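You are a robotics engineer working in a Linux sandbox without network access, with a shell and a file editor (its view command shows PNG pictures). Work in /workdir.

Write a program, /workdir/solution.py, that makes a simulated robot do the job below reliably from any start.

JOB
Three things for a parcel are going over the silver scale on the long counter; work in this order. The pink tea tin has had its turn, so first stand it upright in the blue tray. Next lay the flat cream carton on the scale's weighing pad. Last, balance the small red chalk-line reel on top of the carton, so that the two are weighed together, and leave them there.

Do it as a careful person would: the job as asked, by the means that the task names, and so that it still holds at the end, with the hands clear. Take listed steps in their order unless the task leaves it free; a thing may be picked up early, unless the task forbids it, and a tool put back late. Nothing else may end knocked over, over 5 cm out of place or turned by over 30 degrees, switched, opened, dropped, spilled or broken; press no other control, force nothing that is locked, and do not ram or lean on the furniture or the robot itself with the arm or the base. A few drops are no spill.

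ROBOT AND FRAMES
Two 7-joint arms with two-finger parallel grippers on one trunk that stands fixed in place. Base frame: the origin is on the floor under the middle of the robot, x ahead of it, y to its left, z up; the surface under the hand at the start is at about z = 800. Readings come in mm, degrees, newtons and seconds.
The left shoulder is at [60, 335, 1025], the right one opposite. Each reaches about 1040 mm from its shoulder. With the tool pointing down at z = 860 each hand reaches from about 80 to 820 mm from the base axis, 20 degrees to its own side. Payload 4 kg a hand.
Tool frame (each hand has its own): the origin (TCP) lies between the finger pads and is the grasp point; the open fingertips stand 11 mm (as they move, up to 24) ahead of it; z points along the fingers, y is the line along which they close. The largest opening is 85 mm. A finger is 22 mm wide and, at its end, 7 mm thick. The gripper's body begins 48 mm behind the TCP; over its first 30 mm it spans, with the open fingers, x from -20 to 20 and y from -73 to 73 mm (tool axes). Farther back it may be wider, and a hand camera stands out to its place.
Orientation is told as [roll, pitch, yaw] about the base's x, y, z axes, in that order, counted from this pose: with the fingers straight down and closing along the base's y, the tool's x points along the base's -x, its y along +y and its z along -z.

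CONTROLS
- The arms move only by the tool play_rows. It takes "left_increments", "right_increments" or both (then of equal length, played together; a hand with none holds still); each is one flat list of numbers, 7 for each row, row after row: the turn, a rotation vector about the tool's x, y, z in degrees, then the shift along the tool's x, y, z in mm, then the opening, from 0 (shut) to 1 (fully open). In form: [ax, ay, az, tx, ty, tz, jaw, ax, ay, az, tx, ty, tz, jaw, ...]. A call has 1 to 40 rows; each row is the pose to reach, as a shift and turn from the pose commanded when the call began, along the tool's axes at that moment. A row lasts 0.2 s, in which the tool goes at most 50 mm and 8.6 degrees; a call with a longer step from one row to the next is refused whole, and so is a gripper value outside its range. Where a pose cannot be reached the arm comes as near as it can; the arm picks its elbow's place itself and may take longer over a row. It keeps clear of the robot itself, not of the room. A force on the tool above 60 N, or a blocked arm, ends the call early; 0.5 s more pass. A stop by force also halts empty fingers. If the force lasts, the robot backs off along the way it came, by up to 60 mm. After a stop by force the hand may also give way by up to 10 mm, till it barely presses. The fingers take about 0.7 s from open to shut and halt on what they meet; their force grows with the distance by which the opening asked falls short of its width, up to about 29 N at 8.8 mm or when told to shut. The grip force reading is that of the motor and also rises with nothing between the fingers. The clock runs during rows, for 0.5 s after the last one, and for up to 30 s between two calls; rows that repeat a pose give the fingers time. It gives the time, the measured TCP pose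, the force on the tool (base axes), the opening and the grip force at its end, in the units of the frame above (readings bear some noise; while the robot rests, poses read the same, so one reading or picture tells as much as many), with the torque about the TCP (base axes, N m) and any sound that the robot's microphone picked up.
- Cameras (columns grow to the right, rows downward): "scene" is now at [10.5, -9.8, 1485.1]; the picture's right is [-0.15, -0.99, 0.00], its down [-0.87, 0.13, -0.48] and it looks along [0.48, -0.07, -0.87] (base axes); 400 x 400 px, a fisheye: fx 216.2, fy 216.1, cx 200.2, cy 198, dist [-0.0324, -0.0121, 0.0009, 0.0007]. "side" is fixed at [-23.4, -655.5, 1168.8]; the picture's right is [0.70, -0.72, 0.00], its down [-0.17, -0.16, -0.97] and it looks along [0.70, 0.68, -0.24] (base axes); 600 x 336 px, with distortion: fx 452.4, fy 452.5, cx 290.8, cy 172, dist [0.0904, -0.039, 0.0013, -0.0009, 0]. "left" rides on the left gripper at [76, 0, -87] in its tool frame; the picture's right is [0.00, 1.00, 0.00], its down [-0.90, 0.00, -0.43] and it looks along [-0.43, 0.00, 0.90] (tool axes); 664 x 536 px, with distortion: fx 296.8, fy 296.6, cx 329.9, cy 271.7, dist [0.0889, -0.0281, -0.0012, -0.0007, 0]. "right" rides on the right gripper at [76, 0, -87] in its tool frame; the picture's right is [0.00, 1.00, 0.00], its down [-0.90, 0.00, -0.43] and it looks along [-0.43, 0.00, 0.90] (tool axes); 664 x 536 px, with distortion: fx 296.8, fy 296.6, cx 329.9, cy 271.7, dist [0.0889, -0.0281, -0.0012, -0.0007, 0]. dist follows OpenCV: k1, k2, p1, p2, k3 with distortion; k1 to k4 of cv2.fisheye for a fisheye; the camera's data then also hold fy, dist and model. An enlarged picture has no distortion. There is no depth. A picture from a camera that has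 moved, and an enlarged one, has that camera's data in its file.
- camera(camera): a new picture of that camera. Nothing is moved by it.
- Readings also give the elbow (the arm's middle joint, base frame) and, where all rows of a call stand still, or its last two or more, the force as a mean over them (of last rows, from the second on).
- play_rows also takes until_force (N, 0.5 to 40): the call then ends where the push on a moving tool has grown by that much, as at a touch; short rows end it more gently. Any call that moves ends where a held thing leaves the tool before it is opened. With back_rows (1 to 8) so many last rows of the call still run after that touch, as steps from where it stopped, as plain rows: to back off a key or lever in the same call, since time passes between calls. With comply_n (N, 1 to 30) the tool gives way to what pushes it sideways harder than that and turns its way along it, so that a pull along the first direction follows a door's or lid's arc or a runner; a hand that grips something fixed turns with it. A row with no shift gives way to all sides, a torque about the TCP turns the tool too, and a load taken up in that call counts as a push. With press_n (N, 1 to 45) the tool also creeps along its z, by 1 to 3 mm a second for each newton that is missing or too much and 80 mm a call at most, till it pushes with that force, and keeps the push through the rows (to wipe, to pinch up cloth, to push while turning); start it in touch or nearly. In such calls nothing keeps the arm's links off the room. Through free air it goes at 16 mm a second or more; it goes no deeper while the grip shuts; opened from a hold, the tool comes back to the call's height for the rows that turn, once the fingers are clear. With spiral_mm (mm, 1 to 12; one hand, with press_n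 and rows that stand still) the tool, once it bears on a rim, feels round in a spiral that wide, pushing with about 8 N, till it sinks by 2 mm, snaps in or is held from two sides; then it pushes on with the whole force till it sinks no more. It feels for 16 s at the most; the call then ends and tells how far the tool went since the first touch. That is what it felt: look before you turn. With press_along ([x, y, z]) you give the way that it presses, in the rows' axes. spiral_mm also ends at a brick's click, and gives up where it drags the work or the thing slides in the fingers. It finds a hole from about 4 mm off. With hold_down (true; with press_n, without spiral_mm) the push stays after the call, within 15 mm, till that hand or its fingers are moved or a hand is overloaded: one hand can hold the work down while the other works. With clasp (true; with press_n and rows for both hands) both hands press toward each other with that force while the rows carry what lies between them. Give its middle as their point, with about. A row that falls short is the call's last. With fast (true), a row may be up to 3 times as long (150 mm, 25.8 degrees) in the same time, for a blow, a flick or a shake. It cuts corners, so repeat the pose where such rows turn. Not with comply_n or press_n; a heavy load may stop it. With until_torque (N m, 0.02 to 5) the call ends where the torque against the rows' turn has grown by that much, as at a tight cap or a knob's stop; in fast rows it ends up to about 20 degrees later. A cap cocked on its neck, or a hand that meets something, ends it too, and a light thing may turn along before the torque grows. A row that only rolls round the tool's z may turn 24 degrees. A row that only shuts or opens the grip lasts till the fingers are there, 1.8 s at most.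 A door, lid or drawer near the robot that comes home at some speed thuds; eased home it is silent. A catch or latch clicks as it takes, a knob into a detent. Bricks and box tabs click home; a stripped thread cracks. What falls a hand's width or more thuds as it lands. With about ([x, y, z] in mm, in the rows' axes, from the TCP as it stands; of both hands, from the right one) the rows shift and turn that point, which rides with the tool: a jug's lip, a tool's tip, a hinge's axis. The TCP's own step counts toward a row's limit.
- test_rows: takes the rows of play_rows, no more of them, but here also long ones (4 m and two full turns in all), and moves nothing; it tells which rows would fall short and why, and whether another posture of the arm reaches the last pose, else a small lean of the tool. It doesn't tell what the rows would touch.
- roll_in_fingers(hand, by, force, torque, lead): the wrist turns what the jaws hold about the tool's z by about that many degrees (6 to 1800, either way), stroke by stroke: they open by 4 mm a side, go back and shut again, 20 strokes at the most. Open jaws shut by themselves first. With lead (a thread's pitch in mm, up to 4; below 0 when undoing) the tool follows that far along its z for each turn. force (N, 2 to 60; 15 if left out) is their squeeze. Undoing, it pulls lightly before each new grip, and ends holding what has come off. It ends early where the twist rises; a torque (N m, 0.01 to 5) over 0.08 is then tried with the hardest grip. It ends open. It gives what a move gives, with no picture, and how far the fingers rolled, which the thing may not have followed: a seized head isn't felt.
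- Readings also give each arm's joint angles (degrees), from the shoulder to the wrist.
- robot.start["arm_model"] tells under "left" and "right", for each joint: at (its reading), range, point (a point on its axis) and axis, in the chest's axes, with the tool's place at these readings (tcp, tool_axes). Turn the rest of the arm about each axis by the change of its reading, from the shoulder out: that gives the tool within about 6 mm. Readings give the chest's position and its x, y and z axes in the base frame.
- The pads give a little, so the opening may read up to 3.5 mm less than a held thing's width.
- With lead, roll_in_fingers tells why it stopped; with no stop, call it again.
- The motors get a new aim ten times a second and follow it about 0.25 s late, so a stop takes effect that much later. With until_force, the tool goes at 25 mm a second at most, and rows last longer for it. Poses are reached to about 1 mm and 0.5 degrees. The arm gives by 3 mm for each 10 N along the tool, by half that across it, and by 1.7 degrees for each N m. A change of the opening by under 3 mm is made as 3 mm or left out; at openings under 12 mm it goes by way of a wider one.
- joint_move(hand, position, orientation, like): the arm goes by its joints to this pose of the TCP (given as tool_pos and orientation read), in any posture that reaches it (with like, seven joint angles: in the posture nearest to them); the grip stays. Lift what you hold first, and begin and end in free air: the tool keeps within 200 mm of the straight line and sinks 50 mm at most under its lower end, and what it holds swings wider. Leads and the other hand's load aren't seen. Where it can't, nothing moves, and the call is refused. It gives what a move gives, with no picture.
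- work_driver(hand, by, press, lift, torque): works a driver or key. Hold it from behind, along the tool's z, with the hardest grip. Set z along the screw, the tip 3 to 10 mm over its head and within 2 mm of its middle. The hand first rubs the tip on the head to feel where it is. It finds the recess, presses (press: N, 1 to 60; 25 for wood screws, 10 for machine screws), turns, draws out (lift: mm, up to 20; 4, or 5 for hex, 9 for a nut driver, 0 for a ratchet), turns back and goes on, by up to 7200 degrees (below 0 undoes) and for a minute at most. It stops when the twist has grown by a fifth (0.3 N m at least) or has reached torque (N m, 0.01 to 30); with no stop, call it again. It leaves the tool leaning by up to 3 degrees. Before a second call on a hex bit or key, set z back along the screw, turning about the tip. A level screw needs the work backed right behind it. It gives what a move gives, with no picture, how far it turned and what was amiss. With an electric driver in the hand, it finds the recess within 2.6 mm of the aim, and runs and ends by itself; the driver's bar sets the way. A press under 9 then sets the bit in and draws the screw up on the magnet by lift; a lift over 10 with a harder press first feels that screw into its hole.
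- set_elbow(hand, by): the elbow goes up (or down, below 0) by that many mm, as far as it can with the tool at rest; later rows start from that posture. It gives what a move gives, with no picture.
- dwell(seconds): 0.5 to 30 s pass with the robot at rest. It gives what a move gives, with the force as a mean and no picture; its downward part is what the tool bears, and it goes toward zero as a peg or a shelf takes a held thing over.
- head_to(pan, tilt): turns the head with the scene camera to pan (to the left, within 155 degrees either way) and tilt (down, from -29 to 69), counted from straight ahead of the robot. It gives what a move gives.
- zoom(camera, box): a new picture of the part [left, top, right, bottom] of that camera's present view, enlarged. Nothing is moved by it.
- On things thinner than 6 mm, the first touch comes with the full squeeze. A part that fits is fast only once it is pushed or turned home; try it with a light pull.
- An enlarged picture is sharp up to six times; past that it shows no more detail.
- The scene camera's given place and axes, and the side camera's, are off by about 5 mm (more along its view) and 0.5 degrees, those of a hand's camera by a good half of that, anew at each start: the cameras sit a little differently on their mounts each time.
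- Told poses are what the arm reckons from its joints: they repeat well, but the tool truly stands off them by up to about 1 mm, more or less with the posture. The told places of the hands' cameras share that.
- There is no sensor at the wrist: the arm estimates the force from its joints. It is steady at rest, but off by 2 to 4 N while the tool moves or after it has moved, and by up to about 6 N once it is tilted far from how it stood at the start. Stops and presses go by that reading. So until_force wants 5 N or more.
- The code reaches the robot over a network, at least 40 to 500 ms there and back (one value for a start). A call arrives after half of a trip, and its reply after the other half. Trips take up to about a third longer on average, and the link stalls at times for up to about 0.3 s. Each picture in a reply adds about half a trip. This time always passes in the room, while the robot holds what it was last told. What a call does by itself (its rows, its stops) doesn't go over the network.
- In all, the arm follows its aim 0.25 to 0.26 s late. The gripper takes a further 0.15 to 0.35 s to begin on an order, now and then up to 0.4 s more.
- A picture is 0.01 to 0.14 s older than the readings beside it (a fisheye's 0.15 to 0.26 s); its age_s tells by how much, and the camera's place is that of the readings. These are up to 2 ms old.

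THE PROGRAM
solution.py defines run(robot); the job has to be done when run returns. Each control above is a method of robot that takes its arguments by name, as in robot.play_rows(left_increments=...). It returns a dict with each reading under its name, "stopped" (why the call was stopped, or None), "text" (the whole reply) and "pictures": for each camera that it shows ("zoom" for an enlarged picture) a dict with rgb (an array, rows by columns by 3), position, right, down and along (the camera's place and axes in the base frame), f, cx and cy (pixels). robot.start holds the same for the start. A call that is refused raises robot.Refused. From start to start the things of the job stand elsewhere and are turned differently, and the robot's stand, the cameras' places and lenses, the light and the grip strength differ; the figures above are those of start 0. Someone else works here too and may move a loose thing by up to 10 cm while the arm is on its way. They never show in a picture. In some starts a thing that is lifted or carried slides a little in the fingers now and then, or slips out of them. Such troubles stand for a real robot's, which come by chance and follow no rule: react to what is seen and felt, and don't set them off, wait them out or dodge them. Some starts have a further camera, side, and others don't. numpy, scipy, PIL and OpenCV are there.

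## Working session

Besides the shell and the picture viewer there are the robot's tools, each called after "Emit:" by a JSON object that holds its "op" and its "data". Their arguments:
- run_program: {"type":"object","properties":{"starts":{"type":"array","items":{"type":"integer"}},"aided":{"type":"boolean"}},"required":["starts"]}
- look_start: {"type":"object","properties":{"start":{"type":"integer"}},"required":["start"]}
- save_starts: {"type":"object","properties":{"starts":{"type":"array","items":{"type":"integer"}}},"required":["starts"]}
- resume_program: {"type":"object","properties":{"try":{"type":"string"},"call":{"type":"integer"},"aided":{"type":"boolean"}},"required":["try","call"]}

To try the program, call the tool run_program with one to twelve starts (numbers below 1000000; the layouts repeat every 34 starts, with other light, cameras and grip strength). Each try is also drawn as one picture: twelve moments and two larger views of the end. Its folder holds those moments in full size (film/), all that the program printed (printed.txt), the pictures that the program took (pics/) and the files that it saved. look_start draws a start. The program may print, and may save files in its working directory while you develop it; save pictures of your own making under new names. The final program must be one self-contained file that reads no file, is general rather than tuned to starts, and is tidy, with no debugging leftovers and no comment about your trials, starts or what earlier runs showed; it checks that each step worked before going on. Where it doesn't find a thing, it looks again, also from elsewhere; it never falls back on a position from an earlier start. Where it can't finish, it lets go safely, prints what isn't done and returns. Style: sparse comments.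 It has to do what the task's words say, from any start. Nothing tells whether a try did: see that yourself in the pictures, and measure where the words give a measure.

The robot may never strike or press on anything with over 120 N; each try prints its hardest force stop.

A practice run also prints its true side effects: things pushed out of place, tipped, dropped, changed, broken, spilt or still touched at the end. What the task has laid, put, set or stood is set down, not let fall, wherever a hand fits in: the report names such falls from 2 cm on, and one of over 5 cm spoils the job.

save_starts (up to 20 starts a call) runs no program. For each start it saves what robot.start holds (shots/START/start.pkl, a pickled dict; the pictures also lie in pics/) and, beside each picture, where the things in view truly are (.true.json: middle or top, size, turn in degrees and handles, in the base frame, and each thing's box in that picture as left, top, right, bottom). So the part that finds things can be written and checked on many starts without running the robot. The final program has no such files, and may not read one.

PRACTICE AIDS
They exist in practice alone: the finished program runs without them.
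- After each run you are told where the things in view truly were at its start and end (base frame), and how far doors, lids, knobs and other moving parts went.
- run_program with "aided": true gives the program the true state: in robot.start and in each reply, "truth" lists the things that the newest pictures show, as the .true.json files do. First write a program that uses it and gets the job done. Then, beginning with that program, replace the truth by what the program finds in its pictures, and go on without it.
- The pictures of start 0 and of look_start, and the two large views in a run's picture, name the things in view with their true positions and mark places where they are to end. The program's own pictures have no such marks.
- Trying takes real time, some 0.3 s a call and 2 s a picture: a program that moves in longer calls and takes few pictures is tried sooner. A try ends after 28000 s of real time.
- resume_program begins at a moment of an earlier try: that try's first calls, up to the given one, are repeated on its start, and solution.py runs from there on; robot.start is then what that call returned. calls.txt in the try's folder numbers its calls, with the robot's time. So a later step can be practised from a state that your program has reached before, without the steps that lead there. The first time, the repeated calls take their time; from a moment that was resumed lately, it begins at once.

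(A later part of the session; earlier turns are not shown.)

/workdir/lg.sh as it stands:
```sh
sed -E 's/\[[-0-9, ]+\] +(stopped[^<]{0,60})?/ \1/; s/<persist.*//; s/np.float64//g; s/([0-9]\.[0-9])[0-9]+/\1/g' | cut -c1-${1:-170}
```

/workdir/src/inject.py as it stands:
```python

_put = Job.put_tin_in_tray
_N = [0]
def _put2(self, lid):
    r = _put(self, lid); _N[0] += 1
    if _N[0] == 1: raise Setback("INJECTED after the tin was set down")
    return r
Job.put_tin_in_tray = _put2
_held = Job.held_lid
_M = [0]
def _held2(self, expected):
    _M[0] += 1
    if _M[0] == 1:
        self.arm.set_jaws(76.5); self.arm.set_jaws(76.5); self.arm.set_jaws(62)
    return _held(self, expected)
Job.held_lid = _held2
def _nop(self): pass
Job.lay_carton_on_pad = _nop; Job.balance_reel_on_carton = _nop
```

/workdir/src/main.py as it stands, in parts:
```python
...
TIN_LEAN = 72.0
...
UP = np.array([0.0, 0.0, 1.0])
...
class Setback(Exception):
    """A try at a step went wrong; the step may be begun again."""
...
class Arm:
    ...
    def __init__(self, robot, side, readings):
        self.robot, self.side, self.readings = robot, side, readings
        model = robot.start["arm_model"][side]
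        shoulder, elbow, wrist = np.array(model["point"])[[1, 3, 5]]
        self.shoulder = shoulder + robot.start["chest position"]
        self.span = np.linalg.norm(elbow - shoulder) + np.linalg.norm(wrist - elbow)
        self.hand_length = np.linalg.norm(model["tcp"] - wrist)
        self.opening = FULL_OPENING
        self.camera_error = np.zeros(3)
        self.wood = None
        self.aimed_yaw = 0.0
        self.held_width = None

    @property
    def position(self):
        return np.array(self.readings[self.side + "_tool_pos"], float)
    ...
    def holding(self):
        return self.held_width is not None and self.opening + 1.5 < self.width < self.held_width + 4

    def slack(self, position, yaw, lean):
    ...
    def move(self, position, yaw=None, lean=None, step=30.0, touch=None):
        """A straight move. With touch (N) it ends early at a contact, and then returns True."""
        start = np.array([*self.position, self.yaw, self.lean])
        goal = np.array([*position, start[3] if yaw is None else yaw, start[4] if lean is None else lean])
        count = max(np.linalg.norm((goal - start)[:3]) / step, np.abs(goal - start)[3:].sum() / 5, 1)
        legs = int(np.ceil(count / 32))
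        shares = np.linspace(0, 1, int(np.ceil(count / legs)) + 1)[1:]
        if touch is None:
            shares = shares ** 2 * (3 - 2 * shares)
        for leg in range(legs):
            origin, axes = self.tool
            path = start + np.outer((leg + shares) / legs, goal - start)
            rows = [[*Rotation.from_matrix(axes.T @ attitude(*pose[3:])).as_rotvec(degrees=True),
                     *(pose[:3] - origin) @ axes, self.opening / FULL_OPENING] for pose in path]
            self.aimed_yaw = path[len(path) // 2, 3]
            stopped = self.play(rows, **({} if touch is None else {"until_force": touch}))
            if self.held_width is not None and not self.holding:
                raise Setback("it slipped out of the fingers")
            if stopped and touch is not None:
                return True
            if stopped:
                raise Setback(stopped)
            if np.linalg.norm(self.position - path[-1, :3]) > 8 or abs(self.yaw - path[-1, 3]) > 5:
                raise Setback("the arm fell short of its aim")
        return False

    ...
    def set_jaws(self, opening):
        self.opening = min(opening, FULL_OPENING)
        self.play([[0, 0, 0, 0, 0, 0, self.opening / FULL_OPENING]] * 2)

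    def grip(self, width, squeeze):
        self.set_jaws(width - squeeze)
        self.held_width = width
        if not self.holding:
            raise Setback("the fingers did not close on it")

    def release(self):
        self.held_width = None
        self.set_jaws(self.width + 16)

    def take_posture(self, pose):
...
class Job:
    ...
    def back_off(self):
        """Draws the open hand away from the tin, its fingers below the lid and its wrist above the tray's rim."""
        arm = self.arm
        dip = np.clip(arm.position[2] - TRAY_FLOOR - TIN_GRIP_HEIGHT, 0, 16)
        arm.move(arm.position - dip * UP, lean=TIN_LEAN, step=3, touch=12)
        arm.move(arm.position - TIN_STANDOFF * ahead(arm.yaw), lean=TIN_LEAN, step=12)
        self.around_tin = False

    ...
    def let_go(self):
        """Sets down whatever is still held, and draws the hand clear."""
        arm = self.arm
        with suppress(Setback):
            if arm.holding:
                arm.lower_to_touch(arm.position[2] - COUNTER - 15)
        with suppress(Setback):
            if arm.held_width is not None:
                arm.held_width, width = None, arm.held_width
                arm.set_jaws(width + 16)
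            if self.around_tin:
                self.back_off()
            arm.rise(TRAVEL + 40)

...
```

```bash
cd /workdir && python3 - <<'EOF'
s=open('src/main.py').read()
def rep(a,b):
    global s
    assert s.count(a)==1,(s.count(a),a)
    s=s.replace(a,b)
rep('''        return self.held_width is not None and self.opening + 1.5 < self.width < self.held_width + 4
''','''        return self.gripping and self.width > self.opening + 1.5
''')
rep('''        self.held_width = None

    @property
    def position''','''        self.gripping = False

    @property
    def position''')
rep('''            if self.held_width is not None and not self.holding:
''','''            if self.gripping and not self.holding:
''')
rep('''        self.set_jaws(width - squeeze)
        self.held_width = width
        if not self.holding:
            raise Setback("the fingers did not close on it")

    def release(self):
        self.held_width = None
        self.set_jaws(self.width + 16)
''','''        self.gripping = True
        self.set_jaws(width - squeeze)
        if not self.holding or self.width > width + 4:
            raise Setback("the fingers did not close on it properly")

    def release(self):
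        self.gripping = False
        self.set_jaws(self.width + 16)
''')
rep('''            if arm.held_width is not None:
                arm.held_width, width = None, arm.held_width
                arm.set_jaws(width + 16)
''','''            if arm.gripping:
                arm.release()
''')
rep('TIN_GRIP_HEIGHT, 0, 16)','TIN_GRIP_HEIGHT, 0, 36)')
open('src/main.py','w').write(s)
EOF
grep -n "held_width" src/main.py; sed -i 's/if _N\[0\] == 1: raise/if False: raise/' src/inject.py; cat src/main.py src/hook.py src/inject.py > solution.py; for s in 36 38 67; do grep -h "release\|back_off" runs/011_start$s/log.txt | sh lg.sh 110; done
```

```text
45.5 right [474.3 277.7 893. ] -90 86 w 85.1 0.1 F [-1.6, -1.9, -6.2]  set_jaws<release<put_tin_in_tray
47.3 right [474.3 277.6 877.5] -90 72 w 85.1 0.1 F [-0.9, -1.4, -5.7]  move<back_off<put_tin_in_tray
49.1 right [474.  207.1 877.5] -90 72 w 85.1 0.1 F [-0.3, -1.1, -7.1]  move<back_off<put_tin_in_tray
45.5 right [516.6 248.9 893.5] -90 86 w 85.3 0.0 F [1.7, -2.2, -3.4]  set_jaws<release<put_tin_in_tray
47.4 right [516.1 249.  877.4] -90 72 w 85.3 0.1 F [3.2, -2.1, -1.7]  move<back_off<put_tin_in_tray
49.4 right [515.9 178.8 877.1] -90 72 w 85.3 0.1 F [3.2, -0.6, -1.8]  move<back_off<put_tin_in_tray
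40.6 right [534.1 364.3 893.1] -90 86 w 85.2 0.2 F [2.3, 2.4, 1.2]  set_jaws<release<put_tin_in_tray
42.4 right [534.2 364.9 877.5] -90 72 w 85.2 0.0 F [1.3, 1.4, 2.6]  move<back_off<put_tin_in_tray
44.1 right [534.2 294.6 877.5] -90 72 w 85.2 0.0 F [0.9, 2.7, 2.0]  move<back_off<put_tin_in_tray
```

Emit:
{"op": "run_program", "data": {"starts": [46,48,53,47,60], "aided": true}}

```text
start 46: the program ran to its end; ended at 250 s after 147 calls; force stops 0; side effects: tea tin tipped; picture: runs/012_start46/film.png
truly, at the start (base frame, mm): tea tin middle [448.0, 30.0, 874.0], turned -90.0 degrees; parts tray middle [371.0, 274.0, 820.0], turned 87.0 degrees; small carton middle [659.0, -272.0, 809.0], turned -106.0 degrees; parts scale pan top [448.0, 30.0, 818.0], turned -90.0 degrees; chalk line reel middle [354.0, -210.0, 813.0], turned -105.0 degrees; lid middle [448.0, 30.0, 925.0], turned -90.0 degrees; concealed hinge middle [398.0, 190.0, 810.0], turned 86.0 degrees; parts scale middle [430.0, 30.0, 809.0], turned -90.0 degrees; concealed hinge arm middle [402.0, 237.0, 811.0], turned to -0.0 degrees (shut 0.0, open 100.0); parts scale tare button middle [344.0, -25.0, 819.0], slid to -0.0 (shut 0.0, open 2.0); disc sander switch middle [376.0, -470.0, 871.0], slid to 0.0 (shut 0.0, open 12.0); disc sander middle [373.0, -464.0, 856.0], turned -58.0 degrees; rubbing stone middle [672.0, 285.0, 810.0], turned -35.0 degrees; water level tube middle [734.0, 27.0, 808.0]
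truly, at the end (base frame, mm): tea tin middle [452.0, -69.0, 852.0], turned -90.0 degrees; parts tray middle [371.0, 274.0, 820.0], turned 87.0 degrees; small carton middle [659.0, -272.0, 809.0], turned -106.0 degrees; parts scale pan top [448.0, 30.0, 818.0], turned -90.0 degrees; chalk line reel middle [354.0, -210.0, 813.0], turned -105.0 degrees; lid middle [452.0, -21.0, 869.0], turned -90.0 degrees; parts scale middle [430.0, 30.0, 809.0], turned -90.0 degrees; concealed hinge middle [398.0, 190.0, 810.0], turned 86.0 degrees; concealed hinge arm middle [402.0, 237.0, 811.0], turned to -0.0 degrees (shut 0.0, open 100.0); parts scale tare button middle [344.0, -25.0, 819.0], slid to -0.0 (shut 0.0, open 2.0); rubbing stone middle [672.0, 285.0, 810.0], turned -35.0 degrees; water level tube middle [734.0, 27.0, 808.0]
truly, parts that move: concealed hinge arm turns from 0 (shut) to 100 (open) degrees: -0 at the start, -0 to -0 on the way, -0 at the end; parts scale tare button slides from 0 (shut) to 2 (open) mm: -0 at the start, -0 to -0 on the way, -0 at the end; disc sander switch slides from 0 (shut) to 12 (open) mm: 0 at the start, 0 to 0 on the way, 0 at the end
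stand tin in tray: the tin is not seen in the hand
stand tin in tray: the tea tin is nowhere to be seen
stand tin in tray: the tea tin is nowhere to be seen
stand tin in tray: the tea tin is nowhere to be seen
stand tin in tray: the tea tin is nowhere to be seen
stand tin in tray: the tea tin is nowhere to be seen
stand tin in tray: the tea tin is nowhere to be seen
stand tin in tray: the tea tin is nowhere to be seen
stand tin in tray: the tea tin is nowhere to be seen
stand tin in tray: the tea tin is nowhere to be seen
Stopped (the tea tin is nowhere to be seen). Not done: stand tin in tray,  nop,  nop

start 48: the program ran to its end; ended at 256 s after 147 calls; force stops 0; side effects: tea tin tipped; picture: runs/012_start48/film.png
truly, at the start (base frame, mm): tea tin middle [420.0, 0.0, 874.0], turned -90.0 degrees; parts tray middle [408.0, 288.0, 820.0], turned -49.0 degrees; small carton middle [622.0, -248.0, 809.0], turned 136.0 degrees; chalk line reel middle [352.0, -257.0, 813.0], turned 8.0 degrees; lid middle [420.0, 0.0, 925.0], turned -90.0 degrees; concealed hinge arm middle [360.0, 294.0, 811.0], turned to -0.0 degrees (shut 0.0, open 100.0); parts scale middle [402.0, 0.0, 809.0], turned -90.0 degrees; concealed hinge middle [330.0, 331.0, 810.0], turned -51.0 degrees; parts scale tare button middle [316.0, -55.0, 819.0], slid to -0.0 (shut 0.0, open 2.0); rubbing stone middle [644.0, 255.0, 810.0], turned -35.0 degrees; disc sander switch middle [376.0, -470.0, 871.0], slid to 0.0 (shut 0.0, open 12.0); disc sander middle [373.0, -464.0, 856.0], turned -58.0 degrees; yellow bowl middle [660.0, -150.0, 1516.0], turned -90.0 degrees
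truly, at the end (base frame, mm): tea tin middle [459.0, -189.0, 839.0], turned -70.0 degrees; parts tray middle [408.0, 288.0, 820.0], turned -49.0 degrees; small carton middle [622.0, -248.0, 809.0], turned 136.0 degrees; parts scale pan top [420.0, 0.0, 818.0], turned -90.0 degrees; chalk line reel middle [352.0, -257.0, 813.0], turned 8.0 degrees; parts scale middle [402.0, 0.0, 809.0], turned -90.0 degrees; parts scale tare button middle [316.0, -55.0, 819.0], slid to -0.0 (shut 0.0, open 2.0); concealed hinge arm middle [360.0, 294.0, 811.0], turned to -0.0 degrees (shut 0.0, open 100.0); rubbing stone middle [644.0, 255.0, 810.0], turned -35.0 degrees; concealed hinge middle [330.0, 331.0, 810.0], turned -51.0 degrees; water level tube middle [734.0, 27.0, 808.0]; lid middle [476.0, -237.0, 841.0], turned -70.0 degrees
truly, parts that move: concealed hinge arm turns from 0 (shut) to 100 (open) degrees: -0 at the start, -0 to -0 on the way, -0 at the end; parts scale tare button slides from 0 (shut) to 2 (open) mm: -0 at the start, -0 to -0 on the way, -0 at the end; disc sander switch slides from 0 (shut) to 12 (open) mm: 0 at the start, 0 to 0 on the way, 0 at the end
stand tin in tray: the tin is not seen in the hand
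stand tin in tray: the tea tin is nowhere to be seen
stand tin in tray: the tea tin is nowhere to be seen
stand tin in tray: the tea tin is nowhere to be seen
stand tin in tray: the tea tin is nowhere to be seen
stand tin in tray: the tea tin is nowhere to be seen
stand tin in tray: the tea tin is nowhere to be seen
stand tin in tray: the tea tin is nowhere to be seen
stand tin in tray: the tea tin is nowhere to be seen
stand tin in tray: the tea tin is nowhere to be seen
Stopped (the tea tin is nowhere to be seen). Not done: stand tin in tray,  nop,  nop

start 53: the program ran to its end; ended at 245 s after 147 calls; force stops 0; side effects: tea tin tipped; picture: runs/012_start53/film.png
truly, at the start (base frame, mm): tea tin middle [498.0, -11.0, 874.0], turned -90.0 degrees; parts tray middle [471.0, 260.0, 820.0], turned -141.0 degrees; small carton middle [447.0, -209.0, 809.0], turned 89.0 degrees; parts scale pan top [498.0, -11.0, 818.0], turned -90.0 degrees; chalk line reel middle [373.0, -216.0, 813.0], turned -80.0 degrees; lid middle [498.0, -11.0, 925.0], turned -90.0 degrees; concealed hinge arm middle [478.0, 308.0, 811.0], turned to -0.0 degrees (shut 0.0, open 100.0); parts scale tare button middle [394.0, -66.0, 819.0], slid to -0.0 (shut 0.0, open 2.0); parts scale middle [480.0, -11.0, 809.0], turned -90.0 degrees; concealed hinge middle [515.0, 337.0, 810.0], turned -142.0 degrees; disc sander switch middle [426.0, -520.0, 871.0], slid to 0.0 (shut 0.0, open 12.0); disc sander middle [423.0, -514.0, 856.0], turned -58.0 degrees; rubbing stone middle [722.0, 243.0, 810.0], turned -35.0 degrees; water level tube middle [784.0, -23.0, 808.0]
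truly, at the end (base frame, mm): tea tin middle [541.0, -184.0, 839.0], turned -67.0 degrees; parts tray middle [471.0, 260.0, 820.0], turned -141.0 degrees; small carton middle [447.0, -209.0, 809.0], turned 89.0 degrees; parts scale pan top [498.0, -10.0, 818.0], turned -90.0 degrees; chalk line reel middle [373.0, -216.0, 813.0], turned -80.0 degrees; parts scale middle [480.0, -10.0, 809.0], turned -90.0 degrees; parts scale tare button middle [394.0, -65.0, 819.0], slid to -0.0 (shut 0.0, open 2.0); concealed hinge arm middle [478.0, 308.0, 811.0], turned to -0.0 degrees (shut 0.0, open 100.0); concealed hinge middle [515.0, 337.0, 810.0], turned -142.0 degrees; rubbing stone middle [722.0, 243.0, 810.0], turned -35.0 degrees; lid middle [559.0, -231.0, 841.0], turned -67.0 degrees; water level tube middle [784.0, -23.0, 808.0]
truly, parts that move: concealed hinge arm turns from 0 (shut) to 100 (open) degrees: -0 at the start, -0 to -0 on the way, -0 at the end; parts scale tare button slides from 0 (shut) to 2 (open) mm: -0 at the start, -0 to -0 on the way, -0 at the end; disc sander switch slides from 0 (shut) to 12 (open) mm: 0 at the start, 0 to 0 on the way, 0 at the end
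stand tin in tray: the tin is not seen in the hand
stand tin in tray: the tea tin is nowhere to be seen
stand tin in tray: the tea tin is nowhere to be seen
stand tin in tray: the tea tin is nowhere to be seen
stand tin in tray: the tea tin is nowhere to be seen
stand tin in tray: the tea tin is nowhere to be seen
stand tin in tray: the tea tin is nowhere to be seen
stand tin in tray: the tea tin is nowhere to be seen
stand tin in tray: the tea tin is nowhere to be seen
stand tin in tray: the tea tin is nowhere to be seen
Stopped (the tea tin is nowhere to be seen). Not done: stand tin in tray,  nop,  nop

start 47: the program ran to its end; ended at 79 s after 67 calls; force stops 0; side effects: none; picture: runs/012_start47/film.png
truly, at the start (base frame, mm): tea tin middle [448.0, 89.0, 874.0], turned -90.0 degrees; parts tray middle [339.0, 342.0, 820.0], turned -75.0 degrees; small carton middle [645.0, -253.0, 809.0], turned 46.0 degrees; parts scale pan top [448.0, 89.0, 818.0], turned -90.0 degrees; chalk line reel middle [439.0, -61.0, 813.0], turned -98.0 degrees; lid middle [448.0, 89.0, 925.0], turned -90.0 degrees; parts scale middle [430.0, 89.0, 809.0], turned -90.0 degrees; parts scale tare button middle [344.0, 34.0, 819.0], slid to -0.0 (shut 0.0, open 2.0); concealed hinge arm middle [299.0, 368.0, 811.0], turned to -0.0 degrees (shut 0.0, open 100.0); concealed hinge middle [287.0, 414.0, 810.0], turned -76.0 degrees; rubbing stone middle [672.0, 343.0, 810.0], turned -35.0 degrees; disc sander switch middle [376.0, -420.0, 871.0], slid to 0.0 (shut 0.0, open 12.0); disc sander middle [373.0, -414.0, 856.0], turned -58.0 degrees; water level tube middle [734.0, 77.0, 808.0]; yellow bowl middle [660.0, -100.0, 1516.0], turned -90.0 degrees
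truly, at the end (base frame, mm): tea tin middle [364.0, 301.0, 860.0], turned -80.0 degrees; parts tray middle [339.0, 342.0, 820.0], turned -75.0 degrees; small carton middle [645.0, -253.0, 809.0], turned 46.0 degrees; parts scale pan top [448.0, 89.0, 818.0], turned -90.0 degrees; chalk line reel middle [439.0, -61.0, 813.0], turned -98.0 degrees; lid middle [364.0, 301.0, 911.0], turned -80.0 degrees; disc sander switch middle [376.0, -420.0, 871.0], slid to 0.0 (shut 0.0, open 12.0); disc sander middle [373.0, -414.0, 856.0], turned -58.0 degrees; concealed hinge middle [287.0, 414.0, 810.0], turned -76.0 degrees; parts scale tare button middle [344.0, 34.0, 819.0], slid to -0.0 (shut 0.0, open 2.0); concealed hinge arm middle [299.0, 368.0, 811.0], turned to -0.0 degrees (shut 0.0, open 100.0); parts scale middle [430.0, 89.0, 809.0], turned -90.0 degrees; wad of brown packing middle [520.0, 750.0, 870.0], turned -90.0 degrees
truly, parts that move: parts scale tare button slides from 0 (shut) to 2 (open) mm: -0 at the start, -0 to -0 on the way, -0 at the end; concealed hinge arm turns from 0 (shut) to 100 (open) degrees: -0 at the start, -0 to -0 on the way, -0 at the end; disc sander switch slides from 0 (shut) to 12 (open) mm: 0 at the start, 0 to 0 on the way, 0 at the end
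stand tin in tray: the tin is not seen in the hand
Done: the tin stands in the tray, and the reel rests on the carton on the scale's pad.

start 60: the program ran to its end; ended at 90 s after 65 calls; force stops 0; side effects: none; picture: runs/012_start60/film.png
truly, at the start (base frame, mm): tea tin middle [548.0, 89.0, 874.0], turned -90.0 degrees; parts tray middle [445.0, 358.0, 820.0], turned -95.0 degrees; small carton middle [733.0, -212.0, 809.0], turned 116.0 degrees; chalk line reel middle [506.0, -205.0, 813.0], turned 125.0 degrees; lid middle [548.0, 89.0, 925.0], turned -90.0 degrees; disc sander switch middle [476.0, -420.0, 871.0], slid to 0.0 (shut 0.0, open 12.0); concealed hinge arm middle [416.0, 396.0, 811.0], turned to -0.0 degrees (shut 0.0, open 100.0); disc sander middle [473.0, -414.0, 856.0], turned -58.0 degrees; parts scale tare button middle [444.0, 34.0, 819.0], slid to -0.0 (shut 0.0, open 2.0); parts scale middle [530.0, 89.0, 809.0], turned -90.0 degrees; concealed hinge middle [422.0, 443.0, 810.0], turned -97.0 degrees
truly, at the end (base frame, mm): tea tin middle [444.0, 309.0, 860.0], turned -90.0 degrees; parts tray middle [445.0, 358.0, 820.0], turned -95.0 degrees; small carton middle [733.0, -212.0, 809.0], turned 116.0 degrees; parts scale pan top [548.0, 89.0, 818.0], turned -90.0 degrees; chalk line reel middle [506.0, -205.0, 813.0], turned 125.0 degrees; lid middle [444.0, 309.0, 911.0], turned -90.0 degrees; disc sander switch middle [476.0, -420.0, 871.0], slid to 0.0 (shut 0.0, open 12.0); disc sander middle [473.0, -414.0, 856.0], turned -58.0 degrees; concealed hinge middle [422.0, 443.0, 810.0], turned -97.0 degrees; concealed hinge arm middle [416.0, 396.0, 811.0], turned to -0.0 degrees (shut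 0.0, open 100.0); parts scale tare button middle [444.0, 34.0, 819.0], slid to -0.0 (shut 0.0, open 2.0); parts scale middle [530.0, 89.0, 809.0], turned -90.0 degrees; wad of brown packing middle [620.0, 750.0, 870.0], turned -90.0 degrees
truly, parts that move: disc sander switch slides from 0 (shut) to 12 (open) mm: 0 at the start, 0 to 0 on the way, 0 at the end; concealed hinge arm turns from 0 (shut) to 100 (open) degrees: -0 at the start, -0 to -0 on the way, -0 at the end; parts scale tare button slides from 0 (shut) to 2 (open) mm: -0 at the start, -0 to -0 on the way, -0 at the end
stand tin in tray: the tin is not seen in the hand
Done: the tin stands in the tray, and the reel rests on the carton on the scale's pad.
```

```bash
cd /workdir && for s in 46 48 53 47 60; do echo "== $s"; awk '/grip<take_tin/{f=1} f{print; n++} /look.*search<stand/{if(f) exit}' runs/012_start$s/log.txt | grep -v "left \|detect tray" | tail -n +4 | head -14 | sh lg.sh 125; done; cat sh.py
```

```text
== 46
27.5 right [448.7  20.  950.7] -90 72 w 81.6 16.2 F [-1.0, 0.1, 4.3]  set_jaws<carry_tin<put_tin_in_tray
29.0 right [448.9  20.3 951.1] -90 72 w 81.6 26.8 F [-0.7, 0.0, 3.7]  set_jaws<carry_tin<put_tin_in_tray
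      truth tea tin [448.0, 6.0, 891.0] -90.0 25
  look 8 right held_lid<carry_tin<put_tin_in_tray
     in_hand None
##### stand tin in tray: the tin is not seen in the hand
31.1 right [448.7  20.5 944.1] -90 72 w 81.6 27.3 F [0.0, 0.4, 4.9]  stopped in row 7 (right hand): the force on the tool cha
32.2 right [448.8  20.6 944. ] -90 72 w 81.6 27.5 F [0.2, 0.0, 6.0]  stopped in row 3 (right hand): the force on the tool cha
33.4 right [448.8  20.5 943.9] -90 72 w 85.6 0.2 F [0.3, -0.3, 5.3]  set_jaws<release<let_go
36.3 right [449.4  19.7 908.3] -90 72 w 85.2 0.1 F [0.1, -0.2, 4.8]  move<back_off<let_go
38.1 right [448.4 -50.2 907.5] -90 72 w 85.2 0.1 F [-0.5, 0.4, 3.9]  move<back_off<let_go
39.5 right [448.4 -50.6 957.9] -90 72 w 85.2 0.1 F [-0.9, 0.1, 5.4]  move<rise<let_go
40.4 right [ 448.   -50.4 1005.5] -90 72 w 85.2 0.0 F [-0.5, 0.5, 4.5]  move<move_near<rise<let_go
      truth tea tin [452.0, -69.0, 852.0] -90.0 71
== 48
28.2 right [420.4 -10.7 951.9] -90 71 w 82.1 16.7 F [-0.7, 0.7, 0.0]  set_jaws<carry_tin<put_tin_in_tray
29.2 right [420.7 -10.8 951.4] -90 71 w 82.1 29.2 F [-0.7, 0.7, 0.2]  set_jaws<carry_tin<put_tin_in_tray
      truth tea tin [423.0, -20.0, 886.0] -88.0 20
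  look 8 right held_lid<carry_tin<put_tin_in_tray
     in_hand None
##### stand tin in tray: the tin is not seen in the hand
31.0 right [420.6 -10.3 948.7] -90 71 w 82.1 29.1 F [-0.4, -0.4, 0.2]  stopped in row 4 (right hand): the force on the tool c
32.3 right [420.6 -10.2 948.7] -90 71 w 82.1 29.1 F [-0.3, -0.5, 0.7]  stopped in row 3 (right hand): the force on the tool c
33.7 right [420.7 -10.9 948.6] -90 71 w 85.1 0.1 F [0.1, -1.7, -1.3]  set_jaws<release<let_go
35.6 right [421.1 -10.5 939.7] -90 71 w 85.1 0.0 F [2.1, 0.4, 1.0]  stopped in row 6 (right hand): the force on the tool chan
37.5 right [419.2 -80.3 943.7] -90 73 w 85.6 0.4 F [0.0, 1.0, 13.2]  move<back_off<let_go
39.0 right [419.3 -80.6 989. ] -90 72 w 85.1 0.0 F [0.5, 0.6, 0.0]  move<rise<let_go
39.8 right [ 419.6  -80.7 1004.9] -90 72 w 85.1 0.1 F [0.6, -1.1, -2.0]  move<move_near<rise<let_go
      truth tea tin [459.0, -189.0, 839.0] -70.0 88
== 53
25.6 right [498.6 -20.9 950. ] -91 71 w 81.7 16.5 F [2.1, 0.1, 0.2]  set_jaws<carry_tin<put_tin_in_tray
26.6 right [498.7 -20.9 949.4] -91 71 w 81.7 29.3 F [1.8, 0.3, 0.6]  set_jaws<carry_tin<put_tin_in_tray
      truth tea tin [501.0, -26.0, 885.0] -91.0 23
  look 8 right held_lid<carry_tin<put_tin_in_tray
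     in_hand None
##### stand tin in tray: the tin is not seen in the hand
28.0 right [498.9 -20.3 949.1] -91 71 w 81.7 29.3 F [0.6, 1.1, 1.5]  stopped in row 4 (right hand): the force on the tool cha
29.2 right [499.6 -20.4 949.1] -91 71 w 81.7 29.5 F [0.6, 0.8, 1.2]  stopped in row 3 (right hand): the force on the tool cha
30.5 right [498.5 -20.9 949.2] -91 71 w 85.3 0.1 F [-0.4, -0.3, -0.3]  set_jaws<release<let_go
32.4 right [499.4 -19.7 942. ] -91 72 w 85.3 0.4 F [0.6, 0.5, 1.9]  stopped in row 6 (right hand): the force on the tool chan
34.1 right [497.1 -90.9 941.6] -91 72 w 85.3 0.1 F [1.6, -0.7, 0.3]  move<back_off<let_go
35.5 right [497.7 -90.2 992. ] -91 72 w 85.3 0.0 F [-2.1, -0.6, -1.3]  move<rise<let_go
36.2 right [ 497.8  -90.2 1005. ] -91 72 w 85.3 0.0 F [0.4, 1.1, 0.2]  move<move_near<rise<let_go
      truth tea tin [541.0, -184.0, 839.0] -67.0 88
== 47
24.5 right [447.1  77.3 951.3] -90 72 w 82.1 19.8 F [0.8, -1.0, -1.6]  set_jaws<carry_tin<put_tin_in_tray
25.5 right [447.2  77.4 951.9] -90 72 w 82.1 34.5 F [0.2, -1.2, -1.6]  set_jaws<carry_tin<put_tin_in_tray
      truth tea tin [451.0, 84.0, 886.0] -93.0 13
  look 7 right held_lid<carry_tin<put_tin_in_tray
     in_hand None
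##### stand tin in tray: the tin is not seen in the hand
27.2 right [448.   77.4 948.2] -90 72 w 82.1 34.8 F [-0.2, -1.4, -1.6]  stopped in row 5 (right hand): the force on the tool 
28.4 right [447.8  77.1 947.9] -90 71 w 82.1 35.5 F [0.6, -2.1, -1.5]  stopped in row 3 (right hand): the force on the tool c
29.8 right [447.1  77.4 947.8] -90 71 w 85.1 0.0 F [0.1, -1.4, -1.4]  set_jaws<release<let_go
31.5 right [446.6  78.2 941.5] -90 72 w 85.7 0.5 F [-0.1, -0.1, -1.2]  stopped in row 6 (right hand): the force on the tool c
33.2 right [447.2   7.4 941.8] -90 72 w 85.1 0.0 F [0.7, -1.3, -0.4]  move<back_off<let_go
34.6 right [447.    7.4 992.8] -90 72 w 85.1 0.0 F [1.5, -3.7, -3.1]  move<rise<let_go
35.3 right [ 447.     7.4 1004.8] -90 72 w 85.1 0.0 F [0.5, -1.4, -2.5]  move<move_near<rise<let_go
      truth tea tin [447.0, 72.0, 874.0] -80.0 0
== 60
27.1 right [546.7  78.3 951.3] -90 71 w 81.6 22.8 F [-1.1, -1.0, 0.4]  set_jaws<carry_tin<put_tin_in_tray
28.6 right [546.8  78.4 951.8] -90 71 w 81.6 34.0 F [-1.0, -1.0, 0.2]  set_jaws<carry_tin<put_tin_in_tray
      truth tea tin [547.0, 68.0, 892.0] -92.0 27
  look 7 right held_lid<carry_tin<put_tin_in_tray
     in_hand None
##### stand tin in tray: the tin is not seen in the hand
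31.1 right [547.3  78.4 944.2] -90 71 w 81.6 34.4 F [-2.4, 0.6, 1.1]  stopped in row 7 (right hand): the force on the tool ch
32.4 right [547.3  78.  943.9] -90 72 w 81.6 33.8 F [-2.2, -0.2, 1.5]  stopped in row 3 (right hand): the force on the tool c
33.9 right [547.4  77.8 944.2] -90 71 w 85.1 0.6 F [-1.9, 0.0, 1.4]  set_jaws<release<let_go
36.3 right [546.6  77.3 930.5] -90 71 w 85.1 0.4 F [-1.4, -1.6, 1.4]  stopped in row 8 (right hand): the force on the tool ch
38.2 right [546.4   8.1 929.1] -90 72 w 85.1 0.0 F [-0.7, -0.5, 0.4]  move<back_off<let_go
39.6 right [546.2   8.3 979.8] -90 72 w 85.1 0.0 F [-1.7, -0.6, 0.6]  move<rise<let_go
40.5 right [ 546.     8.2 1004.8] -90 72 w 85.1 0.1 F [-1.3, -1.5, 0.6]  move<move_near<rise<let_go
      truth tea tin [547.0, 40.0, 874.0] -90.0 0
import sys
from ds import *; from mont import mont
d=sys.argv[1]; S=load(d); idx=[int(i) for i in sys.argv[2:]]
mont([np.ascontiguousarray(S[i]['pic']['rgb'][...,::-1]) for i in idx],'m.png',cols=min(3,len(idx)),scale=0.7 if len(idx)>2 else 1,labels=[str(i) for i in idx])
```

```bash
cd /workdir && python3 - <<'EOF'
s=open('src/main.py').read()
def rep(a,b):
    global s
    assert s.count(a)==1,(s.count(a),a)
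    s=s.replace(a,b)
rep('TIN_GRIP_HEIGHT, 0, 36)','TIN_GRIP_HEIGHT, 0, 18)')
rep('''        arm.move(arm.position - dip * UP, lean=TIN_LEAN, step=3, touch=12)
''','''        if arm.move(arm.position - dip * UP, lean=TIN_LEAN, step=3, touch=10):
            arm.move(arm.position + 8 * UP)
''')
open('src/main.py','w').write(s)
EOF
cat src/main.py src/hook.py > solution.py
```

```text
(no output)
```

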